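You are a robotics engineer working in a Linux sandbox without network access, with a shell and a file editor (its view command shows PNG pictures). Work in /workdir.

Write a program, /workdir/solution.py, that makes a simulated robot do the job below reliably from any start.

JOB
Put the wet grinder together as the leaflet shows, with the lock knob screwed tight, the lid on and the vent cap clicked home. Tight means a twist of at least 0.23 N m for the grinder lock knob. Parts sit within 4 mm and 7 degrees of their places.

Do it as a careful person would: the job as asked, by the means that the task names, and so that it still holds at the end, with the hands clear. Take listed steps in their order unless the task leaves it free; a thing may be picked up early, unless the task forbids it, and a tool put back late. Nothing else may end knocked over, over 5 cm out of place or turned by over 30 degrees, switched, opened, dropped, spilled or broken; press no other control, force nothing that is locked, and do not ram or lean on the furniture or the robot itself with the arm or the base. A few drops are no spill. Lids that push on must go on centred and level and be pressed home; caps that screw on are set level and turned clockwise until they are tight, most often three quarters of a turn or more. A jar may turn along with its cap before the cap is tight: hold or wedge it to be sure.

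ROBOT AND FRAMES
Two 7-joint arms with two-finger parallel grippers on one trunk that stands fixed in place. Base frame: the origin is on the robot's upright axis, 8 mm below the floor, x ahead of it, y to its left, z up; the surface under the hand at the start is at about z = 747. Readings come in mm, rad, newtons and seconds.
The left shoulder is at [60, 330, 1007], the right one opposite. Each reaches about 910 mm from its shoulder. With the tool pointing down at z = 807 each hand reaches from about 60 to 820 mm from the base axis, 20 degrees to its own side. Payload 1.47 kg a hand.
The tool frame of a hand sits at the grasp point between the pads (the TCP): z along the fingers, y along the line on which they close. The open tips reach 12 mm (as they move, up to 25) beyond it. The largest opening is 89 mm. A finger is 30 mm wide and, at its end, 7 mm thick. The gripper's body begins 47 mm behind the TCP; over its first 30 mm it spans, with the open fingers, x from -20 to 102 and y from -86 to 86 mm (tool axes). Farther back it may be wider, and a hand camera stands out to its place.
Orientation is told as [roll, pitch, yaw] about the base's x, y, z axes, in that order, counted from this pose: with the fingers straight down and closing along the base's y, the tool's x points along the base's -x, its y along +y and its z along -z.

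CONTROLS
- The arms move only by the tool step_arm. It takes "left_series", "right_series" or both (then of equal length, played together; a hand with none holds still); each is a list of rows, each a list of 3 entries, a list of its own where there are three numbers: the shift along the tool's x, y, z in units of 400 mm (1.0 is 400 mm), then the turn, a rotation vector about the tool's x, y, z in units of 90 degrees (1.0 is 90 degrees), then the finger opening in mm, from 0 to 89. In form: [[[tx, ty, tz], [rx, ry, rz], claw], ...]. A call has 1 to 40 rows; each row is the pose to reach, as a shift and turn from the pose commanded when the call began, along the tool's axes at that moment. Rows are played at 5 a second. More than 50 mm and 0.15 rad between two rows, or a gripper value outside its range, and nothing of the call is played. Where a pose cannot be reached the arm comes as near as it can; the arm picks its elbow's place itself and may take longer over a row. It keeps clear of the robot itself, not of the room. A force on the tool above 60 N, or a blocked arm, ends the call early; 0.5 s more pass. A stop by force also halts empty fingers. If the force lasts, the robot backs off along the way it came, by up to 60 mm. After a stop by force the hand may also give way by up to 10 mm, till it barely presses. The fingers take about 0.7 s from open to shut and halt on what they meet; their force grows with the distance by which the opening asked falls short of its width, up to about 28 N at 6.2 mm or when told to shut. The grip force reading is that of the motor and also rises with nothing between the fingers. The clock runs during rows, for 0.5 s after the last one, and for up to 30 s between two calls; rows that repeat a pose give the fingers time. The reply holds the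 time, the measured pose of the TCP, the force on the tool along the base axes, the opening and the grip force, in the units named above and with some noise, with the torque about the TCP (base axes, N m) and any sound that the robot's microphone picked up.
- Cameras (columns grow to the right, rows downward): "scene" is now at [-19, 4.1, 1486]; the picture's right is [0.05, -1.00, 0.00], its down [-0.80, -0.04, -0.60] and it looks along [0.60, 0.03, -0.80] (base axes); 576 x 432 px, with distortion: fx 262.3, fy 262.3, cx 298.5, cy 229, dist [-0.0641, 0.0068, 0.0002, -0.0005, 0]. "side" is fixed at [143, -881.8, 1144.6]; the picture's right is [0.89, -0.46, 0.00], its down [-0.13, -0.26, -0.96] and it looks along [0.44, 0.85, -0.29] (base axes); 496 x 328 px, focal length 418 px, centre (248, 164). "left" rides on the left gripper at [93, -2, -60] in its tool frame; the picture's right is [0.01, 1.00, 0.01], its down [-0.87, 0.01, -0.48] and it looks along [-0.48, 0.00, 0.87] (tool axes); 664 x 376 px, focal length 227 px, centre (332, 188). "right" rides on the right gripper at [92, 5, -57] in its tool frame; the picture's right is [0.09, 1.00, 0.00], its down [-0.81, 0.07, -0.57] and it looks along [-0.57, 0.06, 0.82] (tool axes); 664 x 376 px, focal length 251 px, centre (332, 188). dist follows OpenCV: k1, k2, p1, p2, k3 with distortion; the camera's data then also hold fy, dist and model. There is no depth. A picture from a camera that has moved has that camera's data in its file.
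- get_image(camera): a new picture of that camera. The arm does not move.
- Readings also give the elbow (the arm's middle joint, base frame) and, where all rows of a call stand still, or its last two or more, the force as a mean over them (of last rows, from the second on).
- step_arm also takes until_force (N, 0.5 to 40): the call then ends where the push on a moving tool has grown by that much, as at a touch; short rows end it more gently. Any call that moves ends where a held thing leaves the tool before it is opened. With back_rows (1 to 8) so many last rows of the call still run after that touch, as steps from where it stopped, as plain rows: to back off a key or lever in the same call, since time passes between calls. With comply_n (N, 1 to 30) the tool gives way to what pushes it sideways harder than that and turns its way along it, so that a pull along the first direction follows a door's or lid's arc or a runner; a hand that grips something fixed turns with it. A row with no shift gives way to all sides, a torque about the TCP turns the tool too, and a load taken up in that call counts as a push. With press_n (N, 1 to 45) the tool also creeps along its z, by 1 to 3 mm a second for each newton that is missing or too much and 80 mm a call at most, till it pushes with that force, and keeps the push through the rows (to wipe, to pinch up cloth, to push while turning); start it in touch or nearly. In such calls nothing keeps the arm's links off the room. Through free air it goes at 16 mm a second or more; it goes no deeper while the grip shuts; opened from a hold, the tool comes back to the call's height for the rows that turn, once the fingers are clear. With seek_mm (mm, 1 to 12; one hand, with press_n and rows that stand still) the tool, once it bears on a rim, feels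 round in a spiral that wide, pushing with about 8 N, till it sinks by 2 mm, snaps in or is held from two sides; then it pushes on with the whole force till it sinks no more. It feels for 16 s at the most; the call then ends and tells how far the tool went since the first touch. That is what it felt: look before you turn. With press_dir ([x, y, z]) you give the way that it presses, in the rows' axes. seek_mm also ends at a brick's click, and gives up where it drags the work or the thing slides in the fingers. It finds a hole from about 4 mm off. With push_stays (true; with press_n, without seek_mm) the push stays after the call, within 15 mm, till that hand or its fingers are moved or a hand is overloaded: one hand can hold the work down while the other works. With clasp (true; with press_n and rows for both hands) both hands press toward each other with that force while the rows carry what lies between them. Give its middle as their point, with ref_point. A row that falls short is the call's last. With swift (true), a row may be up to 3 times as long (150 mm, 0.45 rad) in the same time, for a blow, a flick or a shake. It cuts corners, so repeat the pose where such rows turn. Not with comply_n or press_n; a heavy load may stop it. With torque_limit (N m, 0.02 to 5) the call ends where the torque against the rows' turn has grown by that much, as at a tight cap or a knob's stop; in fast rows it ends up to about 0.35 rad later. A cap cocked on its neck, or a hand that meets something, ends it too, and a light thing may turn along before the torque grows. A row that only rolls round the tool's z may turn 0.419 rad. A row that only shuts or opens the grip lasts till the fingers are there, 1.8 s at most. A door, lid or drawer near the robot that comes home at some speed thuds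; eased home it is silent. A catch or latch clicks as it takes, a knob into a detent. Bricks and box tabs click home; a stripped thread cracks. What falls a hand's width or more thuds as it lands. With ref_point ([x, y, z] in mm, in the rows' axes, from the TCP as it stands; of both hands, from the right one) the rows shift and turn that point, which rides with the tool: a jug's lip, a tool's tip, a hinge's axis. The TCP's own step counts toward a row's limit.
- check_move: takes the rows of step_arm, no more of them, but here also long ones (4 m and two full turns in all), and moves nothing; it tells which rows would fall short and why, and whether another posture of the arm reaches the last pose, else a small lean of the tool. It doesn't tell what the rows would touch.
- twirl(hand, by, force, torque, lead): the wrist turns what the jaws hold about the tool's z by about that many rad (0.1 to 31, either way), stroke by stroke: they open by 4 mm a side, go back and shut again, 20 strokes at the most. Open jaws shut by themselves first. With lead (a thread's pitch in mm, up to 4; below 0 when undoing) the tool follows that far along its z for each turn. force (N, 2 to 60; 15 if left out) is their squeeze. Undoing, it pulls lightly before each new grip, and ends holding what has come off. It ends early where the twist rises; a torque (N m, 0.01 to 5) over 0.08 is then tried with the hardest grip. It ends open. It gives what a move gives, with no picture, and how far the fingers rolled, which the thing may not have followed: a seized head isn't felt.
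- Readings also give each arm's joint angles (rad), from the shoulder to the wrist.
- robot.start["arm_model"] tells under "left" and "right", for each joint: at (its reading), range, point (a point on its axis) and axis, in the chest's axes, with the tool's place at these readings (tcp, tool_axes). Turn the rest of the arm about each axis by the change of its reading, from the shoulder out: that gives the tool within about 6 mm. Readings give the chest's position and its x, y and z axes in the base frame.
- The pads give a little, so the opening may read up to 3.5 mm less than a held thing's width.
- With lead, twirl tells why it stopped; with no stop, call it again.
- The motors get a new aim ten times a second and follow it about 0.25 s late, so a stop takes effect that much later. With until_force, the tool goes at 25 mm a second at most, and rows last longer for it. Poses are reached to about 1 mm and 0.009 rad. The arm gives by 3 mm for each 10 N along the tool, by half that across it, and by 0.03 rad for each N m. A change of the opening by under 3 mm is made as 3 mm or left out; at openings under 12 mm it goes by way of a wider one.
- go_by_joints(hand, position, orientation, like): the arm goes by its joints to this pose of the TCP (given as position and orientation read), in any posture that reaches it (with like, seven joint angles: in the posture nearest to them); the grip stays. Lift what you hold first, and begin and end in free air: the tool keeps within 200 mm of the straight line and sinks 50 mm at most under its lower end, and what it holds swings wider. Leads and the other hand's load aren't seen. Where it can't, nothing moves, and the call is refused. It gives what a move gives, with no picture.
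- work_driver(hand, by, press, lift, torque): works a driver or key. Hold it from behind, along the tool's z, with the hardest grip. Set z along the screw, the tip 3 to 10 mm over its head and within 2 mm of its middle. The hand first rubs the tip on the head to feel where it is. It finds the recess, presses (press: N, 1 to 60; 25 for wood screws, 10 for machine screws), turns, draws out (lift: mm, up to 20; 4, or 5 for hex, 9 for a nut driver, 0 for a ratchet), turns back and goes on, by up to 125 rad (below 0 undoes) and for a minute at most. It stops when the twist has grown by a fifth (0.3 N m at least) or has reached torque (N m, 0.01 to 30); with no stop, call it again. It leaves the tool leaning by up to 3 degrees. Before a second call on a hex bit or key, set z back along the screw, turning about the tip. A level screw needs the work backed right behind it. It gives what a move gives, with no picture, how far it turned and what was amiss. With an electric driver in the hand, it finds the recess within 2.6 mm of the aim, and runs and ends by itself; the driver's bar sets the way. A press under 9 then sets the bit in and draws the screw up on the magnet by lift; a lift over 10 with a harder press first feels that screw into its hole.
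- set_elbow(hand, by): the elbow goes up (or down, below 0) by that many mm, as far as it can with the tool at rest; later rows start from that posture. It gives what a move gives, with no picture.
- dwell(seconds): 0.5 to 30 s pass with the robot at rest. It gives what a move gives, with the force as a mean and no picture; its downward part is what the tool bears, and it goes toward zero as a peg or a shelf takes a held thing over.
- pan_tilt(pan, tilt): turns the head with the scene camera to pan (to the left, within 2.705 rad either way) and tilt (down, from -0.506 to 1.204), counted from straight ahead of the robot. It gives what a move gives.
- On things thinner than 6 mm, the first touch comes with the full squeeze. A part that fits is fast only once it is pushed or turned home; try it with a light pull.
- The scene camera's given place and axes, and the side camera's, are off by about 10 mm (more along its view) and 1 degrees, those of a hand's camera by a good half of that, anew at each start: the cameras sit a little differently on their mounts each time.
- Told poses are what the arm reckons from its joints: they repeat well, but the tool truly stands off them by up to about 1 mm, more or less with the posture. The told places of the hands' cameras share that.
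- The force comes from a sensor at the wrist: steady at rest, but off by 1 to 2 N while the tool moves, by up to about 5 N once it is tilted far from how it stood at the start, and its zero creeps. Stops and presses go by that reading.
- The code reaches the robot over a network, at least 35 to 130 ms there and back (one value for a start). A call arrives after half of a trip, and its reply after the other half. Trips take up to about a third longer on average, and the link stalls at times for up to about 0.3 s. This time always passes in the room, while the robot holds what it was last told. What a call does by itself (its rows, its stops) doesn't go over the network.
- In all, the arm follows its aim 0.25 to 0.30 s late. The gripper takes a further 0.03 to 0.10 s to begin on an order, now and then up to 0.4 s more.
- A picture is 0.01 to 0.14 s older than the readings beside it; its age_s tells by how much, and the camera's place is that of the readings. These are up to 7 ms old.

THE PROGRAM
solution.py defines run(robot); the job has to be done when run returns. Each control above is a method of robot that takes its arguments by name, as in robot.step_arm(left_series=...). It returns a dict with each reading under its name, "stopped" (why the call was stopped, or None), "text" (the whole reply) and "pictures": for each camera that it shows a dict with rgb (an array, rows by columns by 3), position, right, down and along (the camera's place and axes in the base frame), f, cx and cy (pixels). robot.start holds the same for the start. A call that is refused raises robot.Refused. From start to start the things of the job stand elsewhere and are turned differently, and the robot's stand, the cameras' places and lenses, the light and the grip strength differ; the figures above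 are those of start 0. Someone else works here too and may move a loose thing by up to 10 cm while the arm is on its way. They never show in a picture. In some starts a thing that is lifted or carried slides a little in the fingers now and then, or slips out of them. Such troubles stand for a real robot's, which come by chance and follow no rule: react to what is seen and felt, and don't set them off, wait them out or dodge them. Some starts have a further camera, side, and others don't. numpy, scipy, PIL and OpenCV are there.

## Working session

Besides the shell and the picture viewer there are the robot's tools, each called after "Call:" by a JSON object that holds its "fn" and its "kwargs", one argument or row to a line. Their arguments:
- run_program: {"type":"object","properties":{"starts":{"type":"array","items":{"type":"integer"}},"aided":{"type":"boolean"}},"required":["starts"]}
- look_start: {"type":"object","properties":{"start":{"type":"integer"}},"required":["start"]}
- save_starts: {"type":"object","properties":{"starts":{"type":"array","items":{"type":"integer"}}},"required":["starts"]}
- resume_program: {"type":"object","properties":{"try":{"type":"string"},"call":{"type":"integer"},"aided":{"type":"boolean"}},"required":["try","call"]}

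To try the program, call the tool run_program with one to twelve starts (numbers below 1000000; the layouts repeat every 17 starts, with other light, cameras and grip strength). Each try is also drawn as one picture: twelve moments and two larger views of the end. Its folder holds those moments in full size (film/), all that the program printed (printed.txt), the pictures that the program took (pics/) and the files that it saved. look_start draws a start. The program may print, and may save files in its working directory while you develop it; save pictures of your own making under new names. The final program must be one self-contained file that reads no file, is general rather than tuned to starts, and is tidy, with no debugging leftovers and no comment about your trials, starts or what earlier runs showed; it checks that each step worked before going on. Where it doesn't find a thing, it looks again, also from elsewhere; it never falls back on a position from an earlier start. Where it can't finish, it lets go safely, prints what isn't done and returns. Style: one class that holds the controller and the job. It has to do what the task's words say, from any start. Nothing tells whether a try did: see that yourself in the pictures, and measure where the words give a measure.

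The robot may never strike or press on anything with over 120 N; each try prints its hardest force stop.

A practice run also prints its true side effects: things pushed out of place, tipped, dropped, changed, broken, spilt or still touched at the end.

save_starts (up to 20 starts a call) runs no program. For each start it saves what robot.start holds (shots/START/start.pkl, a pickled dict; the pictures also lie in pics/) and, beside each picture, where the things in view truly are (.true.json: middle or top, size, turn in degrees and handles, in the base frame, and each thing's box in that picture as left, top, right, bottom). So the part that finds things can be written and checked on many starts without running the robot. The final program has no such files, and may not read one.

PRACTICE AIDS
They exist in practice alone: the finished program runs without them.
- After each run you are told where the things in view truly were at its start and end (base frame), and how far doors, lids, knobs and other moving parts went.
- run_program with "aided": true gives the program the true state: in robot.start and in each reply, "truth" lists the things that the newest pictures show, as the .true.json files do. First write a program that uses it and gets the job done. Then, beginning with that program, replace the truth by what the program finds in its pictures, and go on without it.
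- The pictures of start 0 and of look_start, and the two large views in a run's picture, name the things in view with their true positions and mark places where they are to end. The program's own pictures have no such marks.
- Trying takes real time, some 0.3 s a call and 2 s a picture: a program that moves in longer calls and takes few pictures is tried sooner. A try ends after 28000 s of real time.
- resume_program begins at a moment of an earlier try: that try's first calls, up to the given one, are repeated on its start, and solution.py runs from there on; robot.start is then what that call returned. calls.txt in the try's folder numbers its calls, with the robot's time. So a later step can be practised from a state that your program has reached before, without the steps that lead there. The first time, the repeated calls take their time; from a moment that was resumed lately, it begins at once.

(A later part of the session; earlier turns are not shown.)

```bash
cd /workdir && cat src/b_vision.py
```

```text
def ring(radius, lobes=0, depth=0.0):
    """A round outline, anticlockwise, with lobes if it has any."""
    count = 6 * lobes or 4 * int(2.5 * np.sqrt(radius))
    angles = np.arange(count) * 2 * np.pi / count
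    return (radius + depth * np.cos(lobes * angles))[:, None] * np.c_[np.cos(angles), np.sin(angles)]


def mirrored(*upper):
    """An outline from its upper half, given from right to left."""
    return np.array([*upper, *[(x, -y) for x, y in upper[::-1]]], float)


def quartered(*first):
    """An outline from its first quarter."""
    return mirrored(*first, *[(-x, y) for x, y in first[::-1]])


def extrusion(outer, low, high, hole=None, frame=np.eye(4), sharp=True):
    """A solid that is an outline drawn out along z. Only a sharp one has edges to be seen."""
    loops = [outer] if hole is None else [outer, hole[::-1]]
    corners = np.vstack(loops)
    before, after = (np.vstack([np.roll(loop, k, 0) for loop in loops]) - corners for k in (1, -1))
    spacing = 1.5 + np.ptp(outer, axis=0).max() / 50
    counts = np.maximum(1, np.round(np.linalg.norm(after, axis=1) / spacing)).astype(int)
    shares = np.concatenate([(np.arange(count) + 0.5) / count for count in counts])
    sides = np.repeat(np.arange(len(corners)), counts)
    return Record(corners=corners, before=before, after=after, low=low, high=high, frame=frame, sharp=sharp,
                  rim=corners[sides] + shares[:, None] * after[sides], along=unit(after[sides]),
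                  heights=np.arange(low + spacing / 2, high, spacing),
                  size=np.hypot(np.linalg.norm(outer, axis=1).max(), (high - low) / 2))


def tube(radius, low, high, bore=0.0, **more):
    return extrusion(ring(radius), low, high, ring(bore) if bore else None, **more)


AXLE = turn("y", 90)
SHAPES = {
    "fingers": [extrusion(quartered((half_x, half_y)), low, high, frame=shift(y=side * (WIDE_OPEN / 2 + y)), sharp=high == 0)
                for half_x, half_y, y, low, high in ((15, 3.5, 3.9, -38, 0), (11, 4, 11.4, -45, -12)) for side in (1, -1)],
    "base": [extrusion(quartered((196.5, 375.5)), -0.5, 0, frame=shift(-80.2, -37.5)),
             extrusion(quartered((94, 120), (69, 145.5)), 0, DECK - 0.5, frame=shift(y=-46.9), sharp=False),
             extrusion(quartered((79, 42)), DECK, TOWER_TOP, frame=shift(y=SOCKET_Y), sharp=False),
             tube(56.5, DECK - 2, DECK + 0.8), tube(20.3, TOWER_TOP - 1, SOCKET_TOP, 15.8, frame=shift(y=SOCKET_Y)),
             tube(7.5, DECK, ROUND_TOP), extrusion(quartered((3.75, 6.6)), ROUND_TOP - 1, FLATS_TOP),
             tube(3.6, FLATS_TOP - 1, SHAFT_TOP)],
    "seal": [tube(16.9, -5.65, 5.65, 8.4)],
    "coupling": [extrusion(ring(24.5, 12, 1.0), -8.5, 8.5, ring(8.4))],
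    "drum": [tube(88.4, -46.1, 46.1, 85.5), tube(11, -46.1, 24, 8.2), tube(86, -46.1, -30, 8.3, sharp=False)],
    "bush": [tube(20.7, -5.65, 5.65, 12.6)],
    "holder": [extrusion(quartered((17.5, 10.4), (24.5, 10.4), (24.5, 4.8), (27.7, 4.8), (27.7, 13.1), (9.3, 13.1),
                                   (9.3, 27.7), (3, 27.7), (3, 24), (6.7, 24), (6.7, 17.3)),
                         -27.3, 27.3, quartered((6.8, 4)))],
    "stone": [tube(31, -27, 15, frame=AXLE), tube(3.75, 14, 24, frame=AXLE), tube(8.5, 23.5, 27.2, frame=AXLE)],
    "wiper": [extrusion(mirrored((30, 5.65), (25.3, 5.65), (25.3, 2.1), (13, 2.1)), -20, 31.5),
              extrusion(mirrored((14, 5.65), (-24.5, 5.65)), 16.5, 31.5),
              extrusion(mirrored((14, 2.35), (-30, 2.35)), -31.5, 17)],
    "keeper": [tube(27.2, -5.2, 5.2, 4.6)],
    "spring": [tube(8.3, -10.35, 10.35, 5.2)],
    "collar": [tube(13.1, -5.2, 5.2, 4.6)],
    "knob": [extrusion(ring(16.6, 8, 0.7), -12.2, 12.2)],
    "lid": [tube(25.5, -5, 21.6, 22.5), tube(91, -14, -12, 90.9)],
    "vent": [tube(23.5, -3, 7.5)],
}


def cross2(a, b):
    return a[..., 0] * b[..., 1] - a[..., 1] * b[..., 0]


def placed(kind, frame, scale):
    """The solids of a thing with their placements in the room."""
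    return [(solid, frame @ np.diag([scale, scale, scale, 1]) @ solid.frame) for solid in SHAPES[kind]]


def hidden(points, eye, solids):
    """Which points the placed solids hide from an eye."""
    result, middle = np.zeros(len(points), bool), points.mean(0)
    spread, sight = np.linalg.norm(points - middle, axis=1).max(), unit(eye - middle)
    for solid, placement in solids:
        centre = apply(placement, UP * (solid.low + solid.high) / 2)[0] - middle
        if np.linalg.norm(centre - max(centre @ sight, 0) * sight) > 1.1 * solid.size + spread:
            continue
        local = np.linalg.inv(placement)
        start = apply(local, points)
        ray = apply(local, eye) - start + 1e-9
        enter, leave = np.sort(np.clip(((solid.low, solid.high) - start[:, 2:]) / ray[:, 2:], 0, 1)).T
        some = np.flatnonzero((leave > enter) & ~result)
        offset, ray = solid.corners - start[some, None, :2], ray[some, None]
        side, slope = cross2(ray, offset), cross2(ray, solid.after)
        met = np.where((side > 0) != (side + slope > 0), cross2(offset, solid.after) / (slope + 1e-12), np.inf)
        earlier = (met < enter[some, None]).sum(1)
        result[some] = (earlier % 2 == 1) | ((met < leave[some, None]).sum(1) > earlier)
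    return result


def edges(solids, eye, others):
    """Points on the edges of placed solids that an eye sees, and the edges' directions."""
    points, directions = [], []
    for solid, placement in solids:
        if not solid.sharp:
            continue
        toward = apply(np.linalg.inv(placement), eye)[:, :2] - solid.corners
        grazed = (cross2(solid.before, toward) * cross2(solid.after, toward) > 0) & (cross2(solid.after, solid.before) > 0)
        posts = (solid.corners - 0.03 * unit(unit(solid.before) + unit(solid.after)))[grazed]
        rim = solid.rim + 0.03 * solid.along[:, ::-1] * (1, -1)
        local = [np.c_[rim, np.full(len(rim), z)] for z in (solid.low, solid.high)]
        local.append(np.c_[np.repeat(posts, len(solid.heights), 0), np.tile(solid.heights, len(posts))])
        level = np.c_[solid.along, np.zeros(len(rim))]
        points.append(apply(placement, np.vstack(local)))
        directions.append(np.vstack([level, level, np.tile(UP, (len(local[2]), 1))]) @ placement[:3, :3].T)
    points, directions = np.vstack(points), unit(np.vstack(directions))
    sight = unit(eye - points)
    seen = ~hidden(points + 0.3 * sight, eye, solids + others) & (abs((sight * directions).sum(1)) < 0.97)
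    return points[seen], directions[seen]


def make_view(shot, hand, tool, opening):
    """A picture of a hand's camera with the camera's told pose and the pixels that the fingers leave free."""
    axes = Rotation.from_matrix(np.array([shot["right"], shot["down"], shot["along"]]).T).as_matrix()
    view = Record(raw=np.array(shot["rgb"], np.uint8), camera=pose(axes, shot["position"]), hand=hand, tool=tool, opening=opening,
                  focal=shot["f"], centre=np.array([shot["cx"], shot["cy"]]) - 0.5)
    view.told = view.camera
    return view


def adjust(view, mount, white):
    """Applies the calibration of its camera to a view."""
    view.camera, view.cues = view.told @ mount, {}
    view.rgb = (view.raw / white).astype(np.float32)
    covered = np.ones(view.raw.shape[:2], np.uint8)
    covered[1:-1, 1:-1] = 0
    for piece in [*finger_pieces(view.opening), box_points((-20, -60, -50), (28, 60, -43), 60)]:
        pixels = project(view, apply(view.tool, piece))
        cv2.fillConvexPoly(covered, cv2.convexHull(np.clip(pixels, -3000, 3000).round().astype(np.int32)), 1)
    view.free = 1 - cv2.dilate(covered, np.ones((7, 7), np.uint8)).astype(np.float32)
    return view


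def project(view, points):
    local = (points - view.camera[:3, 3]) @ view.camera[:3, :3]
    return view.focal * local[..., :2] / np.maximum(local[..., 2:], 1) + view.centre


def sample(image, pixels, method=cv2.INTER_LINEAR):
    """An image's values at pixels; zero outside it."""
    if not pixels.size:
        return np.zeros((*pixels.shape[:-1], *image.shape[2:]))
    grid = pixels.reshape(len(pixels), -1, 2).astype(np.float32)
    return cv2.remap(image, grid, None, method).reshape(*pixels.shape[:-1], *image.shape[2:])


def lattice(directions, extent, step):
    """The points of a grid along some directions, out to a distance."""
    steps = np.arange(-(extent // step), extent // step + 1) * step
    points = np.array(list(itertools.product(steps, repeat=len(directions)))) @ np.array(directions)
    return points[np.linalg.norm(points, axis=1) < extent + step / 2]


def motion(offset):
    """The pose for three shifts and a rotation vector."""
    return pose(Rotation.from_rotvec(offset[3:6], degrees=True).as_matrix(), offset[:3])


def tints(rgb):
    """Redness, blueness and brightness, as logarithms, of colours in which white is 1."""
    logs = np.log(rgb + 0.06)
    return np.stack([logs[..., 0] - logs[..., 1], logs[..., 2] - logs[..., 1], np.log(rgb.max(-1) + 0.06)], -1)


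def cues(view, kind):
    """Images that show a kind of thing in a view: its colour, the channels with its edges, and their directions."""
    if kind not in view.cues:
        middle, spread = COLOURS[kind]
        smooth = cv2.GaussianBlur(view.rgb, (0, 0), 0.7)
        colour = (1 / (1 + (((tints(smooth) - middle) / spread) ** 2).sum(-1) ** 3)).astype(np.float32)
        grey = 0.06 if kind == "stone" else 0.33
        channels = smooth @ np.float32([[grey, 0.7, -0.4], [grey, -0.7, -0.4], [grey, 0, 0.8]])
        level = cv2.GaussianBlur(view.rgb.mean(2), (0, 0), 2) + 0.15
        dy, dx = (part / level[..., None] for part in np.gradient(channels, axis=(0, 1)))
        power = cv2.dilate((dx ** 2 + dy ** 2).sum(2), np.ones((3, 3))) + 0.035 ** 2
        weight = 0.25 + 0.75 * cv2.dilate(colour, np.ones((5, 5)))
        grain = np.dstack([(dx ** 2 - dy ** 2).sum(2), 2 * (dx * dy).sum(2)]) * (weight / power)[..., None]
        view.cues[kind] = Record(colour=colour, channels=channels, level=level, weight=weight,
                                 grain=cv2.GaussianBlur(grain, (0, 0), 0.6) * view.free[..., None])
    return view.cues[kind]


def drawn(view, solids, others):
    """The visible edge points of placed solids, their pixels, and the edges' normals in the picture."""
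    points, directions = edges(solids, view.camera[:3, 3], others)
    pixels = project(view, points)
    return points, pixels, unit(project(view, points + 0.1 * directions) - pixels)[:, ::-1] * (1, -1)


def support(kind, frame, scale, views, others, shifts=np.zeros((1, 3))):
    """How well the views show a thing's edges, for each shift of its pose."""
    total, count = np.zeros(len(shifts)), np.full(len(shifts), 12.0)
    for view in views:
        points, _, normals = drawn(view, placed(kind, frame, scale), others)
        if len(points):
            pixels, (u, v) = project(view, points + shifts[:, None]), normals.T
            total += (sample(cues(view, kind).grain, pixels) * np.c_[u * u - v * v, 2 * u * v]).sum((1, 2))
            count += sample(view.free, pixels).sum(1)
    return total / count


def nearest_edges(view, kind, pixels, normals, reach):
    """How far along its normal the best edge lies from each pixel, and how much it counts."""
    cue, steps = cues(view, kind), np.arange(-reach - 1, reach + 1.1, 0.25)
    track = pixels[:, None] + steps[:, None] * normals[:, None]
    across = normals[:, None, ::-1] * (1, -1)
    profile = sum(sample(cue.channels, track + k * across, cv2.INTER_CUBIC) for k in (-1, 0, 1)) / 3
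    slope = np.linalg.norm(profile[:, 4:] - profile[:, :-4], axis=2) / (sample(cue.level, pixels)[:, None] + 1e-3)
    left, middle, right, steps = slope[:, :-4], slope[:, 2:-2], slope[:, 4:], steps[4:-4]
    peak = (middle >= slope[:, 1:-3]) & (middle > slope[:, 3:-1])
    merit = peak * middle * sample(cue.weight * view.free, track[:, 4:-4])
    rows, best = np.arange(len(pixels)), (merit / (1 + (steps / reach) ** 2)).argmax(1)
    between = 0.25 * (right - left) / np.maximum(2 * middle - left - right, 1e-6)
    return steps[best] + np.clip(between[rows, best], -0.2, 0.2), merit[rows, best] ** 2 / (merit[rows, best] ** 2 + 0.06 ** 2)


def refine(kind, frame, scale, views, others, spread, prior=None, axes=np.eye(3), reaches=(3, 2, 1.5, 1.5)):
    """Fits a thing's pose and scale to the edges in the views.

    Spread tells how far its shifts along the axes, its turns about them and its scale may differ from the prior.
    """
    prior, first_scale, stiffness = frame if prior is None else prior, scale, np.diag(np.maximum(spread, 1e-5) ** -2.0)
    for reach in reaches:
        rows, offsets, weights = [], [], []
        for view in views:
            points, pixels, normals = drawn(view, placed(kind, frame, scale), others)
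            offset, weight = nearest_edges(view, kind, pixels, normals, reach)
            depth = np.maximum((points - view.camera[:3, 3]) @ view.camera[:3, 2], 1)
            slopes = np.c_[normals * view.focal, -((pixels - view.centre) * normals).sum(1)] / depth[:, None]
            slopes, levers = slopes @ view.camera[:3, :3].T, points - frame[:3, 3]
            rows.append(np.c_[slopes @ axes, np.radians(np.cross(levers, slopes)) @ axes, (slopes * levers).sum(1)])
            offsets.append(offset)
            weights.append(weight * 200 / (weight.sum() + 30))
        rows, offsets, weights = np.vstack(rows), np.concatenate(offsets), np.concatenate(weights)
        twist = Rotation.from_matrix(frame[:3, :3] @ prior[:3, :3].T).as_rotvec(degrees=True)
        apart = np.r_[(frame[:3, 3] - prior[:3, 3]) @ axes, twist @ axes, scale / first_scale - 1]
        step = np.zeros(7)
        for tolerance in (reach, reach / 2, reach / 3, reach / 3):
            weighted = rows.T * weights / (1 + ((offsets - rows @ step) / tolerance) ** 2)
            step = np.linalg.solve(weighted @ rows + stiffness, weighted @ offsets - stiffness @ apart)
        pivot = pose(axes, frame[:3, 3])
        frame, scale = pivot @ motion(step) @ inverse(pivot) @ frame, scale * (1 + step[6])
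    return frame, scale


def match(kind, frames, scale, views, others, shifts, spread, **how):
    """The best fit of a thing from several first guesses, each tried at all shifts: its support and its pose."""
    guesses = []
    for frame in frames:
        scores = support(kind, frame, scale, views, others, shifts)
        guesses.append((scores.max(), shift(*shifts[scores.argmax()]) @ frame))
    fits = [refine(kind, frame, scale, views, others, spread, **how)[0] for _, frame in sorted(guesses, key=first)[-2:]]
    return max(((support(kind, fit, scale, views, others)[0], fit) for fit in fits), key=first)


def fingertips(views):
    """Where the middle between the open fingertips appears, in the frame of the camera that took the views."""
    one = views[0]
    still = Record(rgb=np.max([view.rgb for view in views], 0), camera=inverse(one.tool) @ one.camera,
                   focal=one.focal, centre=one.centre, free=np.ones_like(one.free), cues={})
    _, tips = match("fingers", [shift(z=tip_reach(WIDE_OPEN))], 1, [still], [],
                    lattice(np.eye(3), 10, 1.25), (9, 9, 9, 0, 0, 0, 0))
    return apply(inverse(still.camera), tips[:3, 3])[0]


def calibrate(views):
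    """The offset of a camera from its told pose that makes matched points meet and puts the fingers in their place."""
    finder, matcher, found, pairs = cv2.SIFT_create(1500, enable_precise_upscale=True), cv2.BFMatcher(), [], []
    for view in views:
        grey = cv2.convertScaleAbs(view.rgb.mean(2), alpha=220)
        spots, marks = finder.detectAndCompute(grey, cv2.erode(view.free, np.ones((31, 31))).astype(np.uint8))
        rays = (np.array([spot.pt for spot in spots]) - view.centre) / view.focal
        found.append((np.c_[rays, np.ones(len(rays))], marks))
    for a, b in itertools.combinations(range(len(views)), 2):
        pairs += [(a, b, found[a][0][best.queryIdx], found[b][0][best.trainIdx])
                  for best, second in matcher.knnMatch(found[a][1], found[b][1], k=2) if best.distance < 0.72 * second.distance]
    a, b, rays_a, rays_b = map(np.array, zip(*pairs))
    told = np.array([view.told for view in views])

    def misses(offset, tips, trust):
        cameras = told @ motion(offset)
        axes_a, axes_b, baseline = cameras[a, :3, :3], cameras[b, :3, :3], cameras[b, :3, 3] - cameras[a, :3, 3]
        lines_a = np.einsum("nij,ni->nj", axes_a, np.cross(baseline, np.einsum("nij,nj->ni", axes_b, rays_b)))
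        lines_b = np.einsum("nij,ni->nj", axes_b, np.cross(baseline, np.einsum("nij,nj->ni", axes_a, rays_a)))
        miss = (lines_a * rays_a).sum(1) / np.linalg.norm(np.c_[lines_a[:, :2], lines_b[:, :2]], axis=1) * views[0].focal
        astray = apply(inverse(views[0].tool) @ cameras[0], tips)[0] - UP * tip_reach(WIDE_OPEN)
        return np.r_[np.sign(miss) * tolerance * np.sqrt(np.log1p((miss / tolerance) ** 2)),
                     trust * astray, offset / (40, 40, 40, 4, 4, 4)]

    offset = np.zeros(6)
    for tolerance in (4, 1, 0.4):
        offset = least_squares(misses, offset, args=(UP, 0)).x
    for view in views:
        view.camera = view.told @ motion(offset)
    tips = fingertips(views)
    DEBUG.append(misses(offset, tips, 1)[-9:-6])
    return motion(least_squares(misses, offset, args=(tips, 5)).x)
DEBUG=[]
COLOURS={k:((0,0,0),(9,9,9)) for k in SHAPES}
```

```bash
cd /workdir && cat src/c_arm.py
```

```text
class Assembler:
    """The controller of the two arms, and the job."""

    def __init__(self, robot):
        self.robot = robot
        self.state = dict(robot.start)
        self.arms = {hand: self.read_arm(hand) for hand in HANDS}
        self.scale = 1.03
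        self.base = None
        self.parts = []
        self.heard = ""

    # Readings and plain moves

    def read_arm(self, hand):
        model, chest = self.state["arm_model"][hand], np.array(self.state["chest position"])
        axes = Rotation.from_matrix(np.array(model["tool_axes"]).T).as_matrix()
        side = 1 if hand == "left" else -1
        return Record(name=hand, at=np.array(model["at"]), limits=np.array(model["range"]),
                      points=model["point"] + chest, axes=unit(np.array(model["axis"])),
                      tool=pose(axes, model["tcp"] + chest), aim=self.tool(hand), claw=WIDE_OPEN,
                      rest=shift(330, side * 500, 1090) @ attitude(side * 30, 20), side=side,
                      held=None, hold=None, bias=np.zeros(3))

    def tool(self, hand):
        angles = Rotation.from_euler("xyz", self.state[hand + "_orientation"])
        return pose(angles.as_matrix() @ np.diag([-1.0, 1.0, -1.0]), self.state[hand + "_position"])

    def reading(self, arm, name):
        return np.array(self.state[f"{arm.name}_{name}"], float)

    def call(self, control, **arguments):
        try:
            reply = getattr(self.robot, control)(**arguments)
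        except self.robot.Refused as refusal:
            raise Setback(f"the robot refused a move ({refusal})") from refusal
        self.state.update(reply)
        self.heard += str(reply.get("heard", ""))
        return reply

    def check_load(self, arm):
        if arm.held and self.reading(arm, "opening") < arm.width - 6:
            part, arm.held = arm.held, None
            raise Setback(f"the {part.kind} slipped out of the fingers")

    def follow(self, arm, poses, **stops):
        """Plays tool poses as rows. Tells whether they were played to the end."""
        steps = inverse(arm.aim) @ np.array(poses)
        twists = Rotation.from_matrix(steps[:, :3, :3]).as_rotvec(degrees=True)
        rows = [[(way / 400).tolist(), (twist / 90).tolist(), arm.claw] for way, twist in zip(steps[:, :3, 3], twists)]
        reply = self.call("step_arm", **{arm.name + "_series": rows}, **stops)
        played = not reply["stopped"] and "out of reach" not in reply["text"]
        arm.aim = poses[-1] if played else self.tool(arm.name)
        self.check_load(arm)
        return played

    def glide(self, arm, goal, speed=150.0, claw=None, wait=0, **stops):
        """Moves the tool along a straight line. Tells whether it got to its end."""
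        arm.claw = arm.claw if claw is None else float(np.clip(claw, 0, WIDE_OPEN))
        step = inverse(arm.aim) @ goal
        way, twist = step[:3, 3], Rotation.from_matrix(step[:3, :3]).as_rotvec()
        count = int(np.clip(np.ceil(max(5 * np.linalg.norm(way) / speed, np.linalg.norm(twist) / 0.12)), 1, 40 - wait))
        shares = np.minimum(np.arange(1, count + wait + 1) / count, 1)
        poses = [arm.aim @ pose(Rotation.from_rotvec(twist * k).as_matrix(), way * k) for k in shares]
        return self.follow(arm, poses, **stops)

    def orbit(self, arm, axis, angle, sink=0.0, wait=0, **stops):
        """Turns the tool about an upright axis while it sinks."""
        shares = np.linspace(0, 1, int(np.ceil(abs(angle) / 8 + 0.01)) + 1)[1:]
        poses = [shift(z=-sink * k) @ about(axis, angle * k) @ arm.aim for k in [*shares] + [1] * wait]
        return self.follow(arm, poses, **stops)

    def nudge(self, arm, way, **options):
        return self.glide(arm, shift(*way) @ arm.aim, **options)

    def grip(self, arm, opening):
        self.glide(arm, arm.aim, claw=opening, wait=2)
        return float(self.reading(arm, "opening"))

    def feel(self, arm):
        """The force on the tool at rest."""
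        self.glide(arm, arm.aim, wait=1)
        return self.reading(arm, "ft_force")

    # The room

    def place(self, x=0.0, y=0.0, z=0.0):
        """A frame at nominal coordinates of the grinder."""
        return self.base @ shift(x * self.scale, y * self.scale, z * self.scale)

    def level(self, height):
        return self.base[2, 3] + height * self.scale

    def skin(self, kind):
        """Points on the outside of a part, in its frame."""
        half = np.array(KINDS[kind].half) * self.scale
        if kind in ("wiper", "holder"):
            return box_points(-half, half, 12)
        if kind == "stone":
            rings = [circle(half[1], -half[0], 24), circle(half[1], 15 * self.scale, 24), circle(9, half[0], 8)]
            return apply(turn("y", 90), np.vstack(rings))
        radii = np.arange(half[0], 0, -14)
        return np.vstack([circle(r, z, int(r / 2) + 8) for r in radii for z in (-half[2], half[2])])

    def solids(self, without=None):
        """Upright prisms round the table, the grinder, the leaflet and the parts."""
        fixed = [(-81, -35, 900, 1500, TABLE, 0), (-81, -35.4, 196.5, 374.5, 0, 0),
                 (0, -46.9, 94, 145.5, DECK, 25), (-3, SOCKET_Y, 79, 41, TOWER_TOP, 8),
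                 (0, SOCKET_Y, 21.3, 21.3, SOCKET_TOP, 21.3), (0, 0, 7.5, 7.5, FLATS_TOP, 7.5),
                 (0, 0, 3.8, 3.8, SHAFT_TOP, 3.8), (-161, -130.5, 28, 9, 13, 0), (-161, -84, 28, 9, 13, 0),
                 (-159, 4, 24, 18, 7, 0), (-159, 101, 24, 18, 7, 0),
                 (240, -25, 105, 230, 70, 0), (260, -25, 85, 230, 160, 0), (285, -25, 60, 230, 260, 0)]
        s = self.scale
        found = [prism(self.place(x, y), a * s, b * s, self.level(top), r * s) for x, y, a, b, top, r in fixed]
        for part in self.parts:
            if part is without or part.pose is None or any(arm.held is part for arm in self.arms.values()):
                continue
            points = apply(part.pose, self.skin(part.kind))
            flattest = part.pose[:3, np.argmin(abs(part.pose[2, :3]) + (0, 0.1, 0.1))]
            frame = shift(*part.pose[:3, 3]) @ turn("z", np.degrees(np.arctan2(flattest[1], flattest[0])))
            a, b, _ = abs(apply(inverse(frame), points)).max(0)
            round_plan = part.kind not in ("wiper", "holder", "stone") and abs(part.pose[2, 2]) > 0.7
            wall = 4.0 if part.kind == "drum" and part.pose[2, 2] > 0.99 else None
            found.append(prism(frame, a, b, points[:, 2].max(), min(a, b) if round_plan else 0, wall))
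        return found

    def clearance(self, tools, opening, solids, load=None):
        """How far the hand, with its load, stays from the solids at each of these poses."""
        points = hand_points(round(opening))
        points = points if load is None else np.vstack([points, load])
        return gaps(apply(np.reshape(tools, (-1, 4, 4)), points), solids, 30.0).min(1)

    def link_clearance(self, arm, joints, solids):
        """How far the wrist and the forearm stay from the solids, the arms' feet and the resting arm."""
        tools, points, _ = forward(arm, joints)
        spine = [tools[:, :3, 3] - 190 * tools[:, :3, 2], tools[:, :3, 3] - 250 * tools[:, :3, 2],
                 points[:, 5], (points[:, 5] + points[:, 3]) / 2, points[:, 3]]
        robot = [prism(shift(*each.points[0]), 85, 85, each.points[0, 2] + 60, 85) for each in self.arms.values()]
        robot += [prism(other.rest @ shift(90), 210, 90, 1500, 60) for other in self.arms.values() if other is not arm]
        room = gaps(np.stack(spine, 1), solids, 90.0) - (45, 50, 55, 55, 60)
        own = gaps(np.stack(spine[:3], 1), robot, 90.0) - 55
        return np.minimum(room.min(1), own.min(1))

    def strain(self, arm, tools, solids):
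        """A cost of each tool pose for the arm: infinite where it can't take it."""
        joints, reached = postures(arm, tools)
        cost = (joints ** 2) @ (0, 0, 0.5, 0, 0.15, 0, 0.06) + 4 * np.maximum(0, 1.0 - joints[:, 3]) ** 2
        cost += 10 * np.maximum(0, joints[:, 3] - 2.6) ** 2 + 2 * np.maximum(0, 0.3 - abs(joints[:, 5]))
        return np.where(reached & (self.link_clearance(arm, joints, solids) > 10), cost, np.inf)

    def travel(self, arm, goal):
        """Takes the hand through free air to a pose, over whatever stands between."""
        for other in self.arms.values():
            if other is not arm and distance(other.aim, other.rest) > 30 and goal is not arm.rest:
                self.travel(other, other.rest)
        solids = self.solids()
        load = apply(arm.hold, self.skin(arm.held.kind)) if arm.held else None
        stops = [arm.aim, goal, arm.rest]
        for end, height in itertools.product((arm.aim, goal), (110, 170, 230, 290, 350)):
            if self.level(height) > end[2, 3] + 10:
                stops.append(shift(z=self.level(height) - end[2, 3]) @ end)
        for y, height in itertools.product((40, 240), (290, 370)):
            stops.append(shift(450, arm.side * y, self.level(height)) @ attitude(-arm.side * 15, 30))
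        joints, reached = postures(arm, stops)
        joints[0], reached[0] = self.reading(arm, "joint angles"), True
        room = self.clearance(stops, arm.claw, solids, load)

        @lru_cache(maxsize=None)
        def free(a, b):
            path = np.linspace(joints[a], joints[b], 8 + int(distance(stops[a], stops[b]) / 15
                                                              + 6 * abs(joints[a] - joints[b]).max()))
            tools = forward(arm, path)[0]
            spots = tools[:, :3, 3]
            from_ends = [room[k] - 2 + 0.15 * np.linalg.norm(spots - stops[k][:3, 3], axis=1) for k in (a, b)]
            straight = np.linspace(spots[0], spots[-1], len(spots))
            return (np.linalg.norm(spots - straight, axis=1).max() < 150
                    and spots[:, 2].min() > straight[:, 2].min() - 35
                    and self.link_clearance(arm, path, solids).min() > 0
                    and (self.clearance(tools, arm.claw, solids, load) >= np.minimum(np.min(from_ends, 0), 22)).all())

        def length(route):
            return sum(0.6 + abs(joints[a] - joints[b]).max() + distance(stops[a], stops[b]) / 200
                       for a, b in itertools.pairwise(route))

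        between = [k for k in range(2, len(stops)) if reached[k] and room[k] > 22]
        routes = [(0, *middle, 1) for count in range(4) for middle in itertools.permutations(between, count)]
        route = next((r for r in sorted(routes, key=length) if all(free(*leg) for leg in itertools.pairwise(r))), None)
        if route is None or not reached[1]:
            raise Setback(f"the {arm.name} hand has no free way")
        for k in route[1:]:
            self.swing(arm, stops[k], joints[k])

    def swing(self, arm, goal, joints):
        angles = Rotation.from_matrix(goal[:3, :3] @ np.diag([-1.0, 1.0, -1.0])).as_euler("xyz")
        reply = self.call("go_by_joints", hand=arm.name, position=goal[:3, 3].tolist(),
                          orientation=angles.tolist(), like=joints.tolist())
        arm.aim = self.tool(arm.name) if reply["stopped"] else goal
        self.check_load(arm)
        if reply["stopped"]:
            raise Setback(f"the {arm.name} hand was stopped on its way")

    def viewpoint(self, arm, target, reach, swing, tilt):
        """A free tool pose that shows a target from about so far, so far round and so far from above."""
        bearing = np.degrees(np.arctan2(*(target - arm.points[0])[1::-1]))
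        tools, costs = [], []
        for farther, around, flatter in itertools.product((0, 40, 90, 150), range(-90, 91, 15), (-20, -10, 0, 10, 20, 30)):
            frame = attitude(bearing + swing + around, 22 + tilt + flatter)
            offset = apply(frame, LENS + (reach + farther) * apply(turn("y", -22), UP)[0])[0]
            tools.append(shift(*target - offset) @ frame)
            costs.append(farther / 30 + abs(around) / 20 + abs(flatter) / 8)
        tools, solids = np.array(tools), self.solids()
        costs = costs + self.strain(arm, tools, solids) / 2
        load = apply(arm.hold, self.skin(arm.held.kind)) if arm.held else None
        for k in np.argsort(costs)[:np.isfinite(costs).sum()]:
            if self.clearance(tools[k], WIDE_OPEN, solids, load)[0] > 25:
                return tools[k]
        raise Setback(f"the {arm.name} hand has no place to look from")
```

```bash
cd /workdir && cat src/e_job.py; cat dev.py
```

```text
    # Choosing a grasp

    def seat(self, kind, slot=0):
        """The pose of a mounted part; slot is the side of the holder, as an angle."""
        height = KINDS[kind].seat
        if kind in ("stone", "wiper"):
            radius = {"stone": 46.5, "wiper": 48.4}[kind] * self.scale
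            return self.place(z=height) @ turn("z", slot) @ shift(radius) @ turn("z", 180)
        return self.place(y=SOCKET_Y if kind == "vent" else 0, z=height) @ turn("z", 90)

    def options(self, arm, part, frame, holds, spare, rise, fall=0):
        """For each hold the cheapest tool pose at a frame: its cost, the pose, and the height short of it."""
        if not holds:
            return []
        solids, turns = self.solids(without=part), symmetries(part.kind)
        tools = np.array([frame @ turns @ hold.tool for hold in holds])
        costs = np.full(tools.shape[:2], np.inf)
        down = tools[..., 2, 2] < -0.35
        if down.any():
            costs[down] = np.maximum(self.strain(arm, tools[down], solids),
                                     self.strain(arm, shift(z=rise) @ tools[down], solids))
        found = []
        for hold, choices, cost in zip(holds, tools, costs):
            best = Record(cost=np.inf, tool=None, short=0)
            for short in np.linspace(0, fall, 1 + int(fall / 6)):
                some = np.flatnonzero(cost + 3 * short / max(fall, 1) < best.cost)
                if len(some):
                    room = self.clearance(shift(z=short) @ choices[some], min(hold.width + spare, WIDE_OPEN), solids[2:])
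                    ground = self.clearance(shift(z=short) @ choices[some], hold.width, solids[:2])
                    total = cost[some] + 3 * short / max(fall, 1) + np.maximum(0, 8 - room) ** 2 / 12
                    total[(room < 1.5) | (ground < 0)] = np.inf
                    if total.min() < best.cost:
                        best = Record(cost=total.min(), tool=choices[some[total.argmin()]], short=short, room=room[total.argmin()])
            found.append(best)
        return found

    def plan(self, part, source, target, mounting=True, like=None):
        """The best arm and hold to take a part from one pose to another, or None.

        With like, an earlier plan, only its arm and holds from its side are considered.
        """
        spec = KINDS[part.kind]
        rise, fall = ((spec.hover - spec.seat) * self.scale, spec.fall) if mounting else (50, 0)
        best = None
        for arm in [like.arm] if like else self.arms.values():
            holds = [hold for hold in grasps(part.kind, self.scale) if not like or hold.side == like.hold.side]
            takes = self.options(arm, part, source, holds, spec.spare, 50)
            holds, takes = zip(*[(h, t) for h, t in zip(holds, takes) if t.tool is not None], (None, None))
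            for hold, take, give in zip(holds, takes, self.options(arm, part, target, holds[:-1], 6, rise, fall)):
                cost = hold.cost + take.cost + give.cost
                if cost < (best.cost if best else np.inf):
                    best = Record(cost=cost, arm=arm, hold=hold, take=take, give=give, target=target)
        return best

    def stopover(self, part, seat):
        """A plan that stands a part on a free spot of the board, from where it can be mounted."""
        spots = [self.place(x, y, KINDS[part.kind].half[2]) for x in range(-245, -130, 22) for y in range(-360, 300, 22)]
        places = np.array([spot[:3, 3] for spot in spots])
        room = gaps(np.c_[places[:, :2], np.full(len(spots), self.level(2))], self.solids(without=part)[2:], 90.0)
        merit = room - 0.1 * np.hypot(places[:, 0] - 430, 0.3 * (places[:, 1] - part.pose[1, 3]))
        for _ in range(4):
            k, found = merit.argmax(), []
            merit[np.linalg.norm(places - places[k], axis=1) < 90] = -np.inf
            for yaw in range(0, 360, 45):
                first = self.plan(part, part.pose, spots[k] @ turn("z", yaw), mounting=False)
                second = first and self.plan(part, first.target, seat, like=first)
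                if second:
                    found.append((first.cost + second.cost, yaw, first))
            if found:
                return min(found)[2]
        raise Setback(f"no hold takes the {part.kind} to its place")

    # Feeling the way down

    def press(self, arm, goal, limit, axis, sway):
        """Pushes down to the height of a pose with a limited force. Tells how far the tool sank.

        The tool gives way sideways and sways about an upright axis, which takes the friction off.
        """
        top = height = self.tool(arm.name)[2, 3]
        aside, depth, stalls, self.heard = arm.aim[:2, 3] - goal[:2, 3], 2.0, 0, ""
        for count in range(40):
            middle = shift(*aside, height - depth - goal[2, 3]) @ goal
            angles = sway * np.array([0.5, 1, 0.3, -0.3, -1, -0.5, 0]) if sway and count else [0, 0]
            self.follow(arm, [about(axis, angle) @ middle for angle in angles])
            force = self.reading(arm, "ft_force") - arm.bias
            sunk, height = height - self.tool(arm.name)[2, 3], self.tool(arm.name)[2, 3]
            stalls = stalls + 1 if (force[2] > 0.85 * limit or depth == 23) and sunk < 0.4 else 0
            if height < goal[2, 3] + 0.5 or stalls == 2 or "snap" in self.heard or (force[2] < 1.2 and top - height > 1.5):
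                break
            aside = np.clip(aside + np.clip(force[:2] / 8, -1, 1), -4, 4)
            depth = min(depth + min(3 + force[2] / 8, (limit - force[2]) / 1.8), 23,
                        height - goal[2, 3] + 1 + min(force[2], limit) / 1.5)
        self.glide(arm, pose(goal[:3, :3], self.tool(arm.name)[:3, 3]), speed=40)
        return top - height

    def search(self, arm, goal):
        """Taps round the spot where the held part is stuck until it sinks. Tells whether it did."""
        stuck = arm.aim
        for x, y, _ in np.vstack([circle(1.0, 0, 6), circle(2.0, 0, 10)]):
            self.glide(arm, shift(x, y, 1.5) @ stuck, speed=10, until_force=6)
            depth = max(goal[2, 3], stuck[2, 3] - 3)
            self.glide(arm, pose(goal[:3, :3], (*arm.aim[:2, 3], depth)), speed=6, until_force=3)
            if self.tool(arm.name)[2, 3] < stuck[2, 3] - 1.3:
                return True
        self.glide(arm, shift(z=1) @ stuck, speed=10, until_force=6)
        return False

    def lower(self, arm, goal, gates, limit, slack):
        """Lowers the tool to the height of a pose, slowly near the gates, pushing with up to limit.

        A touch that comes within slack of that height ends the way. Tells whether it got so far.
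        """
        floor = goal[2, 3]
        for _ in range(40):
            height = arm.aim[2, 3]
            if height < floor + 0.5:
                return True
            near = [gate - 4 for gate in gates if gate - 3.5 < height <= gate + 3.5]
            end = max([floor] + (near or [gate + 3 for gate in gates if gate + 3.5 < height]))
            if self.glide(arm, pose(goal[:3, :3], (*arm.aim[:2, 3], end)), speed=7 if near else 25, until_force=3):
                continue
            if self.press(arm, goal, limit, (goal @ arm.hold)[:3, 3], KINDS[arm.held.kind].sway) < 1:
                if arm.aim[2, 3] < floor + slack:
                    return True
                if not self.search(arm, goal):
                    break
        return False

    # Handling

    def seize(self, arm, part, hold):
        """Shuts the fingers on a part and lifts it."""
        if abs(self.grip(arm, hold.width - 10) - hold.width + 1) > 4.5:
            raise Setback(f"the fingers missed the {part.kind}")
        arm.held, arm.hold, arm.width = part, inverse(hold.tool), hold.width
        self.nudge(arm, 14 * UP, speed=35)
        self.nudge(arm, 40 * UP, speed=100)
        self.note(arm, part, "lifted")

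    def release(self, arm, rise):
        """Opens the fingers a little and draws the hand up."""
        part, arm.held = arm.held, None
        if part:
            part.pose = self.tool(arm.name) @ arm.hold
        self.grip(arm, self.reading(arm, "opening") + 7)
        start = arm.aim
        self.glide(arm, shift(z=20) @ start, speed=25, until_force=6)
        self.glide(arm, shift(z=max(rise, 20)) @ start, speed=80)

    def pick(self, part, planner):
        """Picks a part up by the plan that a planner makes for the pose it is last seen in."""
        plan = planner()
        for _ in range(4):
            arm, planned = plan.arm, part.pose
            grasp = inverse(planned) @ plan.take.tool
            self.travel(arm, shift(z=50) @ plan.take.tool)
            self.glide(arm, arm.aim, claw=plan.hold.width + KINDS[part.kind].spare)
            self.sight(arm, part)
            if mismatch(part.kind, planned, part.pose) > 3:
                plan = planner()
                continue
            take = part.pose @ grasp
            self.glide(arm, shift(z=25) @ take, speed=80)
            self.sight(arm, part)
            if mismatch(part.kind, planned, part.pose) > 4:
                self.nudge(arm, 25 * UP)
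                plan = planner()
                continue
            take = part.pose @ grasp
            if not self.glide(arm, shift(z=4) @ take, speed=25, until_force=3):
                raise Setback(f"the fingers met something at the {part.kind}")
            if not self.glide(arm, take, speed=10, until_force=3):
                self.nudge(arm, UP)
            self.seize(arm, part, plan.hold)
            return plan
        raise Setback(f"the {part.kind} does not stay in one place")

    def fetch(self, part, seat):
        """Gets a part into a hand in a hold that suits its seat, changing the hold on the board if need be."""
        plan = self.pick(part, lambda: self.plan(part, part.pose, seat) or self.stopover(part, seat))
        if plan.target is seat:
            return plan
        arm = plan.arm
        self.travel(arm, shift(z=20) @ plan.give.tool)
        self.glide(arm, shift(z=-8) @ plan.give.tool, speed=8, until_force=2.5)
        arm.held, part.pose = None, plan.target
        onward = self.plan(part, part.pose, seat, like=plan)
        self.grip(arm, plan.hold.width + 4)
        self.glide(arm, onward.take.tool, speed=30, wait=1)
        self.note(arm, part, "pivoted")
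        self.seize(arm, part, onward.hold)
        return onward

    def insert(self, plan, slot):
        """Carries the held part over its seat and lowers it."""
        arm, s = plan.arm, self.scale
        part, spec = arm.held, KINDS[arm.held.kind]
        rise = (spec.hover - spec.seat) * s
        turned = inverse(plan.target) @ plan.give.tool @ arm.hold
        back = -30 * unit(np.cross(UP, plan.give.tool[:3, 1]))
        self.travel(arm, shift(*back[:2], rise + 30) @ plan.give.tool)
        self.note(arm, part, "look")
        self.sight_held(arm)
        final = self.seat(part.kind, slot) @ turned @ inverse(arm.hold)
        self.glide(arm, shift(z=rise + 30) @ final)
        self.glide(arm, shift(z=rise) @ final, speed=80, wait=2)
        arm.bias = self.reading(arm, "ft_force")
        self.note(arm, part, "hover")
        gates = [final[2, 3] + (gate - spec.seat) * s for gate in (*spec.gates, spec.seat)]
        short = plan.give.short or -8
        if not self.lower(arm, shift(z=short) @ final, gates, 22 if part.kind == "seal" else 7, spec.slack - short):
            raise Setback(f"the {part.kind} sticks {arm.aim[2, 3] - final[2, 3]:.0f} mm above its place")
        self.note(arm, part, f"lowered {arm.aim[2, 3] - final[2, 3]:.1f}")
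        if part.kind == "knob":
            self.screw(arm)
        self.release(arm, final[2, 3] + rise - arm.aim[2, 3])
        self.note(arm, part, "released")

    def push_home(self, part, opening, lean, limit):
        """Presses a part onto its seat with the fingertips."""
        spec, seat = KINDS[part.kind], self.seat(part.kind)
        holds = [Record(tool=shift(z=spec.half[2] * self.scale) @ attitude(0, angle) @ shift(15, 0, -tip_reach(opening)),
                        width=opening, cost=((angle - lean) / 15) ** 2) for angle in range(10, 70, 5)]
        rise = (spec.hover - spec.seat) * self.scale
        choices = [(hold.cost + give.cost, arm, give.tool) for arm in self.arms.values()
                   for hold, give in zip(holds, self.options(arm, part, seat, holds, 0, rise))]
        _, arm, final = min(choices, key=lambda choice: choice[0])
        self.travel(arm, shift(z=rise) @ final)
        self.grip(arm, opening)
        arm.bias = self.reading(arm, "ft_force")
        self.note(arm, part, "push hover")
        self.glide(arm, shift(z=part.pose[2, 3] - seat[2, 3] + 5) @ final, speed=25, until_force=3)
        self.glide(arm, shift(z=-8) @ final, speed=8, until_force=3)
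        self.press(arm, shift(z=-8) @ final, limit, seat[:3, 3], spec.sway)
        self.note(arm, part, f"pushed {arm.aim[2, 3] - final[2, 3]:.1f} {self.heard}")
        self.glide(arm, shift(z=rise) @ final, speed=60)

    def twist(self, arm, axis):
        """The torque on the tool about an upright axis, in N m."""
        lever = (self.tool(arm.name)[:3, 3] - axis) / 1000
        return self.reading(arm, "torque")[2] + np.cross(lever, self.reading(arm, "ft_force") - arm.bias)[2]

    def screw(self, arm):
        """Turns the knob, which stands on the thread, clockwise stroke by stroke until it is tight."""
        knob, axis, width = arm.held, self.base[:3, 3], arm.width
        angles = np.arange(-150, 151, 10)
        tools = np.array([about(axis, angle) @ shift(z=-6) @ arm.aim for angle in angles])
        solids = self.solids(without=knob)
        bad = ~np.isfinite(self.strain(arm, tools, solids)) | (self.clearance(tools, width + 9, solids[10:13]) < 12)
        low = max([-160, *angles[bad & (angles < 0)]]) + 10
        high = min([160, *angles[bad & (angles > 0)]]) - 10
        stroke = min(135, 45 * ((high - low - 25) // 45))
        start = about(axis, np.clip(stroke / 2, low + 25 + stroke, high)) @ arm.aim
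        self.note(arm, knob, f"range {low} {high} stroke {stroke}")
        self.nudge(arm, -2.5 * UP)
        self.orbit(arm, axis, heading(start @ inverse(arm.aim)))
        self.orbit(arm, axis, -stroke)
        self.nudge(arm, 2 * UP)
        for _ in range(int(9 * 360 / stroke)):
            arm.held = None
            self.grip(arm, width + 9)
            self.orbit(arm, axis, heading(start @ inverse(arm.aim)))
            arm.aim, start = self.tool(arm.name), shift(z=-stroke / 360) @ start
            self.glide(arm, start, wait=2)
            zero = self.twist(arm, axis)
            if abs(self.grip(arm, 0) - width) > 4:
                raise Setback("the knob came off the thread")
            if self.orbit(arm, axis, -stroke, stroke / 360, torque_limit=0.12):
                continue
            for _ in range(9):
                self.orbit(arm, axis, -4, wait=3)
                if self.twist(arm, axis) - zero > 0.37:
                    return
        raise Setback("the knob does not get tight")

    def mount(self, kind, slot):
        seat = self.seat(kind, slot)
        spare = [part for part in self.parts if part.kind == kind and not part.done]
        part = max(spare, key=lambda p: p.pose[:3, 0] @ seat[:3, 0] + p.pose[1, 3] / 100)
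        self.current = part
        self.insert(self.fetch(part, seat), slot)
        if kind == "seal":
            self.push_home(part, 20 * self.scale, 58, 30)
        if kind == "vent":
            self.push_home(part, 0, 20, 36)
        part.pose, part.done = seat, True
import pickle,time
from truthlib import *
ORDER=[('seal',0),('coupling',0),('drum',0),('bush',0),('holder',0),('stone',90),('stone',-90),('wiper',0),('wiper',180),('keeper',0),('spring',0),('collar',0),('knob',0),('vent',0),('lid',0)]
class Logged(Assembler):
    def __init__(s,robot):
        super().__init__(robot); s.log=open('log.txt','w',buffering=1); s.n=0; s.shotfile=open('shots.pkl','wb'); s.truth={}; s.nshot=0
    def read_arm(s,h):
        if 'arm_model' not in s.state: s.state['arm_model']=pickle.load(open('/workdir/shots/0/start.pkl','rb'))['arm_model']
        return super().read_arm(h)
    def call(s,control,**a):
        r=super().call(control,**a); s.n+=1
        if control!='get_image':
            h=a.get('hand') or ('left' if 'left_series' in a else 'right')
            extra={k:v for k,v in r.items() if not k.startswith(('left_','right_','chest','head','text','truth','pictures','stopped','time')) and 'joints allow' not in k}
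            print(s.n,r.get('time_s'),control[:5],h[0],desc(s.tool(h)),'F',r[h+'_ft_force'],r[h+'_torque'],'o',r[h+'_opening'],r[h+'_gripper_force'],{k:v for k,v in a.items() if k in('until_force','press_n','torque_limit','seek_mm')} or '',(r['stopped'] or '')[:90],extra or '',file=s.log)
        return r
    def snap(s,h,tag):
        r=s.call('get_image',camera=h); c=dict(r['pictures'][h]); c['tag']=tag; c['cam']=h
        c['state']={k:v for k,v in s.state.items() if k not in('pictures','text','truth','arm_model')}; c['truth']=r.get('truth')
        pickle.dump(c,s.shotfile); s.shotfile.flush(); s.nshot+=1
        if tag.startswith('survey'): s.add(r.get('truth') or [])
        return r.get('truth') or []
    def note(s,arm,part,tag):
        T=s.snap(arm.name,part.kind+' '+tag); out=[]
        for t in T:
            if NAMES.get(t['name'])==part.kind: out.append((t['centre'],(apply(inverse(s.base),np.array([t['centre']],float))[0]/s.scale).round(1).tolist(),t['yaw'],t['tilt']))
        print('##',s.n,'shot',s.nshot-1,part.kind,tag,out,file=s.log)
        if arm.held: print('   believed',(s.tool(arm.name)@arm.hold)[:3,3].round(1),file=s.log)
        return T
    def setup(s,start):
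        import os,tr
        d=os.getcwd();os.chdir('/workdir');T=tr.things(start);os.chdir(d)
        s.base,s.scale=true_base(T)
        if start==0: s.base,s.scale=shift(660.1,5.85,759)@turn('z',-1),1.0
        s.add(T)
    def add(s,T):
        for t in T:
            if t['name'] in NAMES and not any(p.kind==NAMES[t['name']] and np.linalg.norm(p.pose[:3,3]-t['centre'])<12 for p in s.parts):
                k,P=true_pose(t,s.base,s.scale);s.parts.append(Record(kind=k,pose=P,done=False))
    def true(s,arm,part,tag):
        T=s.note(arm,part,tag)
        c=[true_pose(t,s.base,s.scale)[1] for t in T if NAMES.get(t['name'])==part.kind]
        return c
    def sight(s,arm,part):
        c=s.true(arm,part,'above')
        if not c: raise Setback('not seen')
        P=min(c,key=lambda P:distance(P,part.pose))
        if part.kind not in('stone','wiper','holder') and angle_between(P[:3,2],part.pose[:3,2])<3: P[:3,:3]=part.pose[:3,:3]
        part.pose=P
    def sight_held(s,arm): pass
    def views(s):
        for arm in s.arms.values(): s.swing(arm,arm.rest,postures(arm,arm.rest)[0][0])
        for arm in s.arms.values():
            k=arm.side
            s.travel(arm,shift(430,200*k,1090)@attitude(-15*k,45));s.snap(arm.name,'survey first')
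            for x,y,z,r,sw,t in ((-60,-40,50,400,-60*k,15),(-60,-40,50,400,45*k,25),(-200,-35+60*k,0,330,20*k,10),(-170,-35+310*k,0,340,0,15),(-20,-35+330*k,30,340,-20*k,20)):
                try: s.travel(arm,s.viewpoint(arm,s.place(x,y,z)[:3,3],r,sw,t));s.snap(arm.name,'survey')
                except Setback as e: print('view',x,y,e)
    def job(s,first=0,last=99,skip=()):
        for i,(k,slot) in list(enumerate(ORDER))[first:last]:
            print('==',s.n,k,slot,file=s.log)
            for attempt in range(3):
                try:
                    s.mount(k,slot);break
                except Setback as e:
                    print('FAIL',k,slot,s.n,e);print('FAIL',e,file=s.log)
                    for h in HANDS: s.snap(h,'fail')
                    if any(a.held for a in s.arms.values()) or attempt==2: return
                    for a in s.arms.values():
                        if distance(a.aim,a.rest)>30:
                            s.nudge(a,60*UP)
                            part=s.current
                            s.travel(a,s.viewpoint(a,part.pose[:3,3],300,0,10));s.sight(a,part)
```

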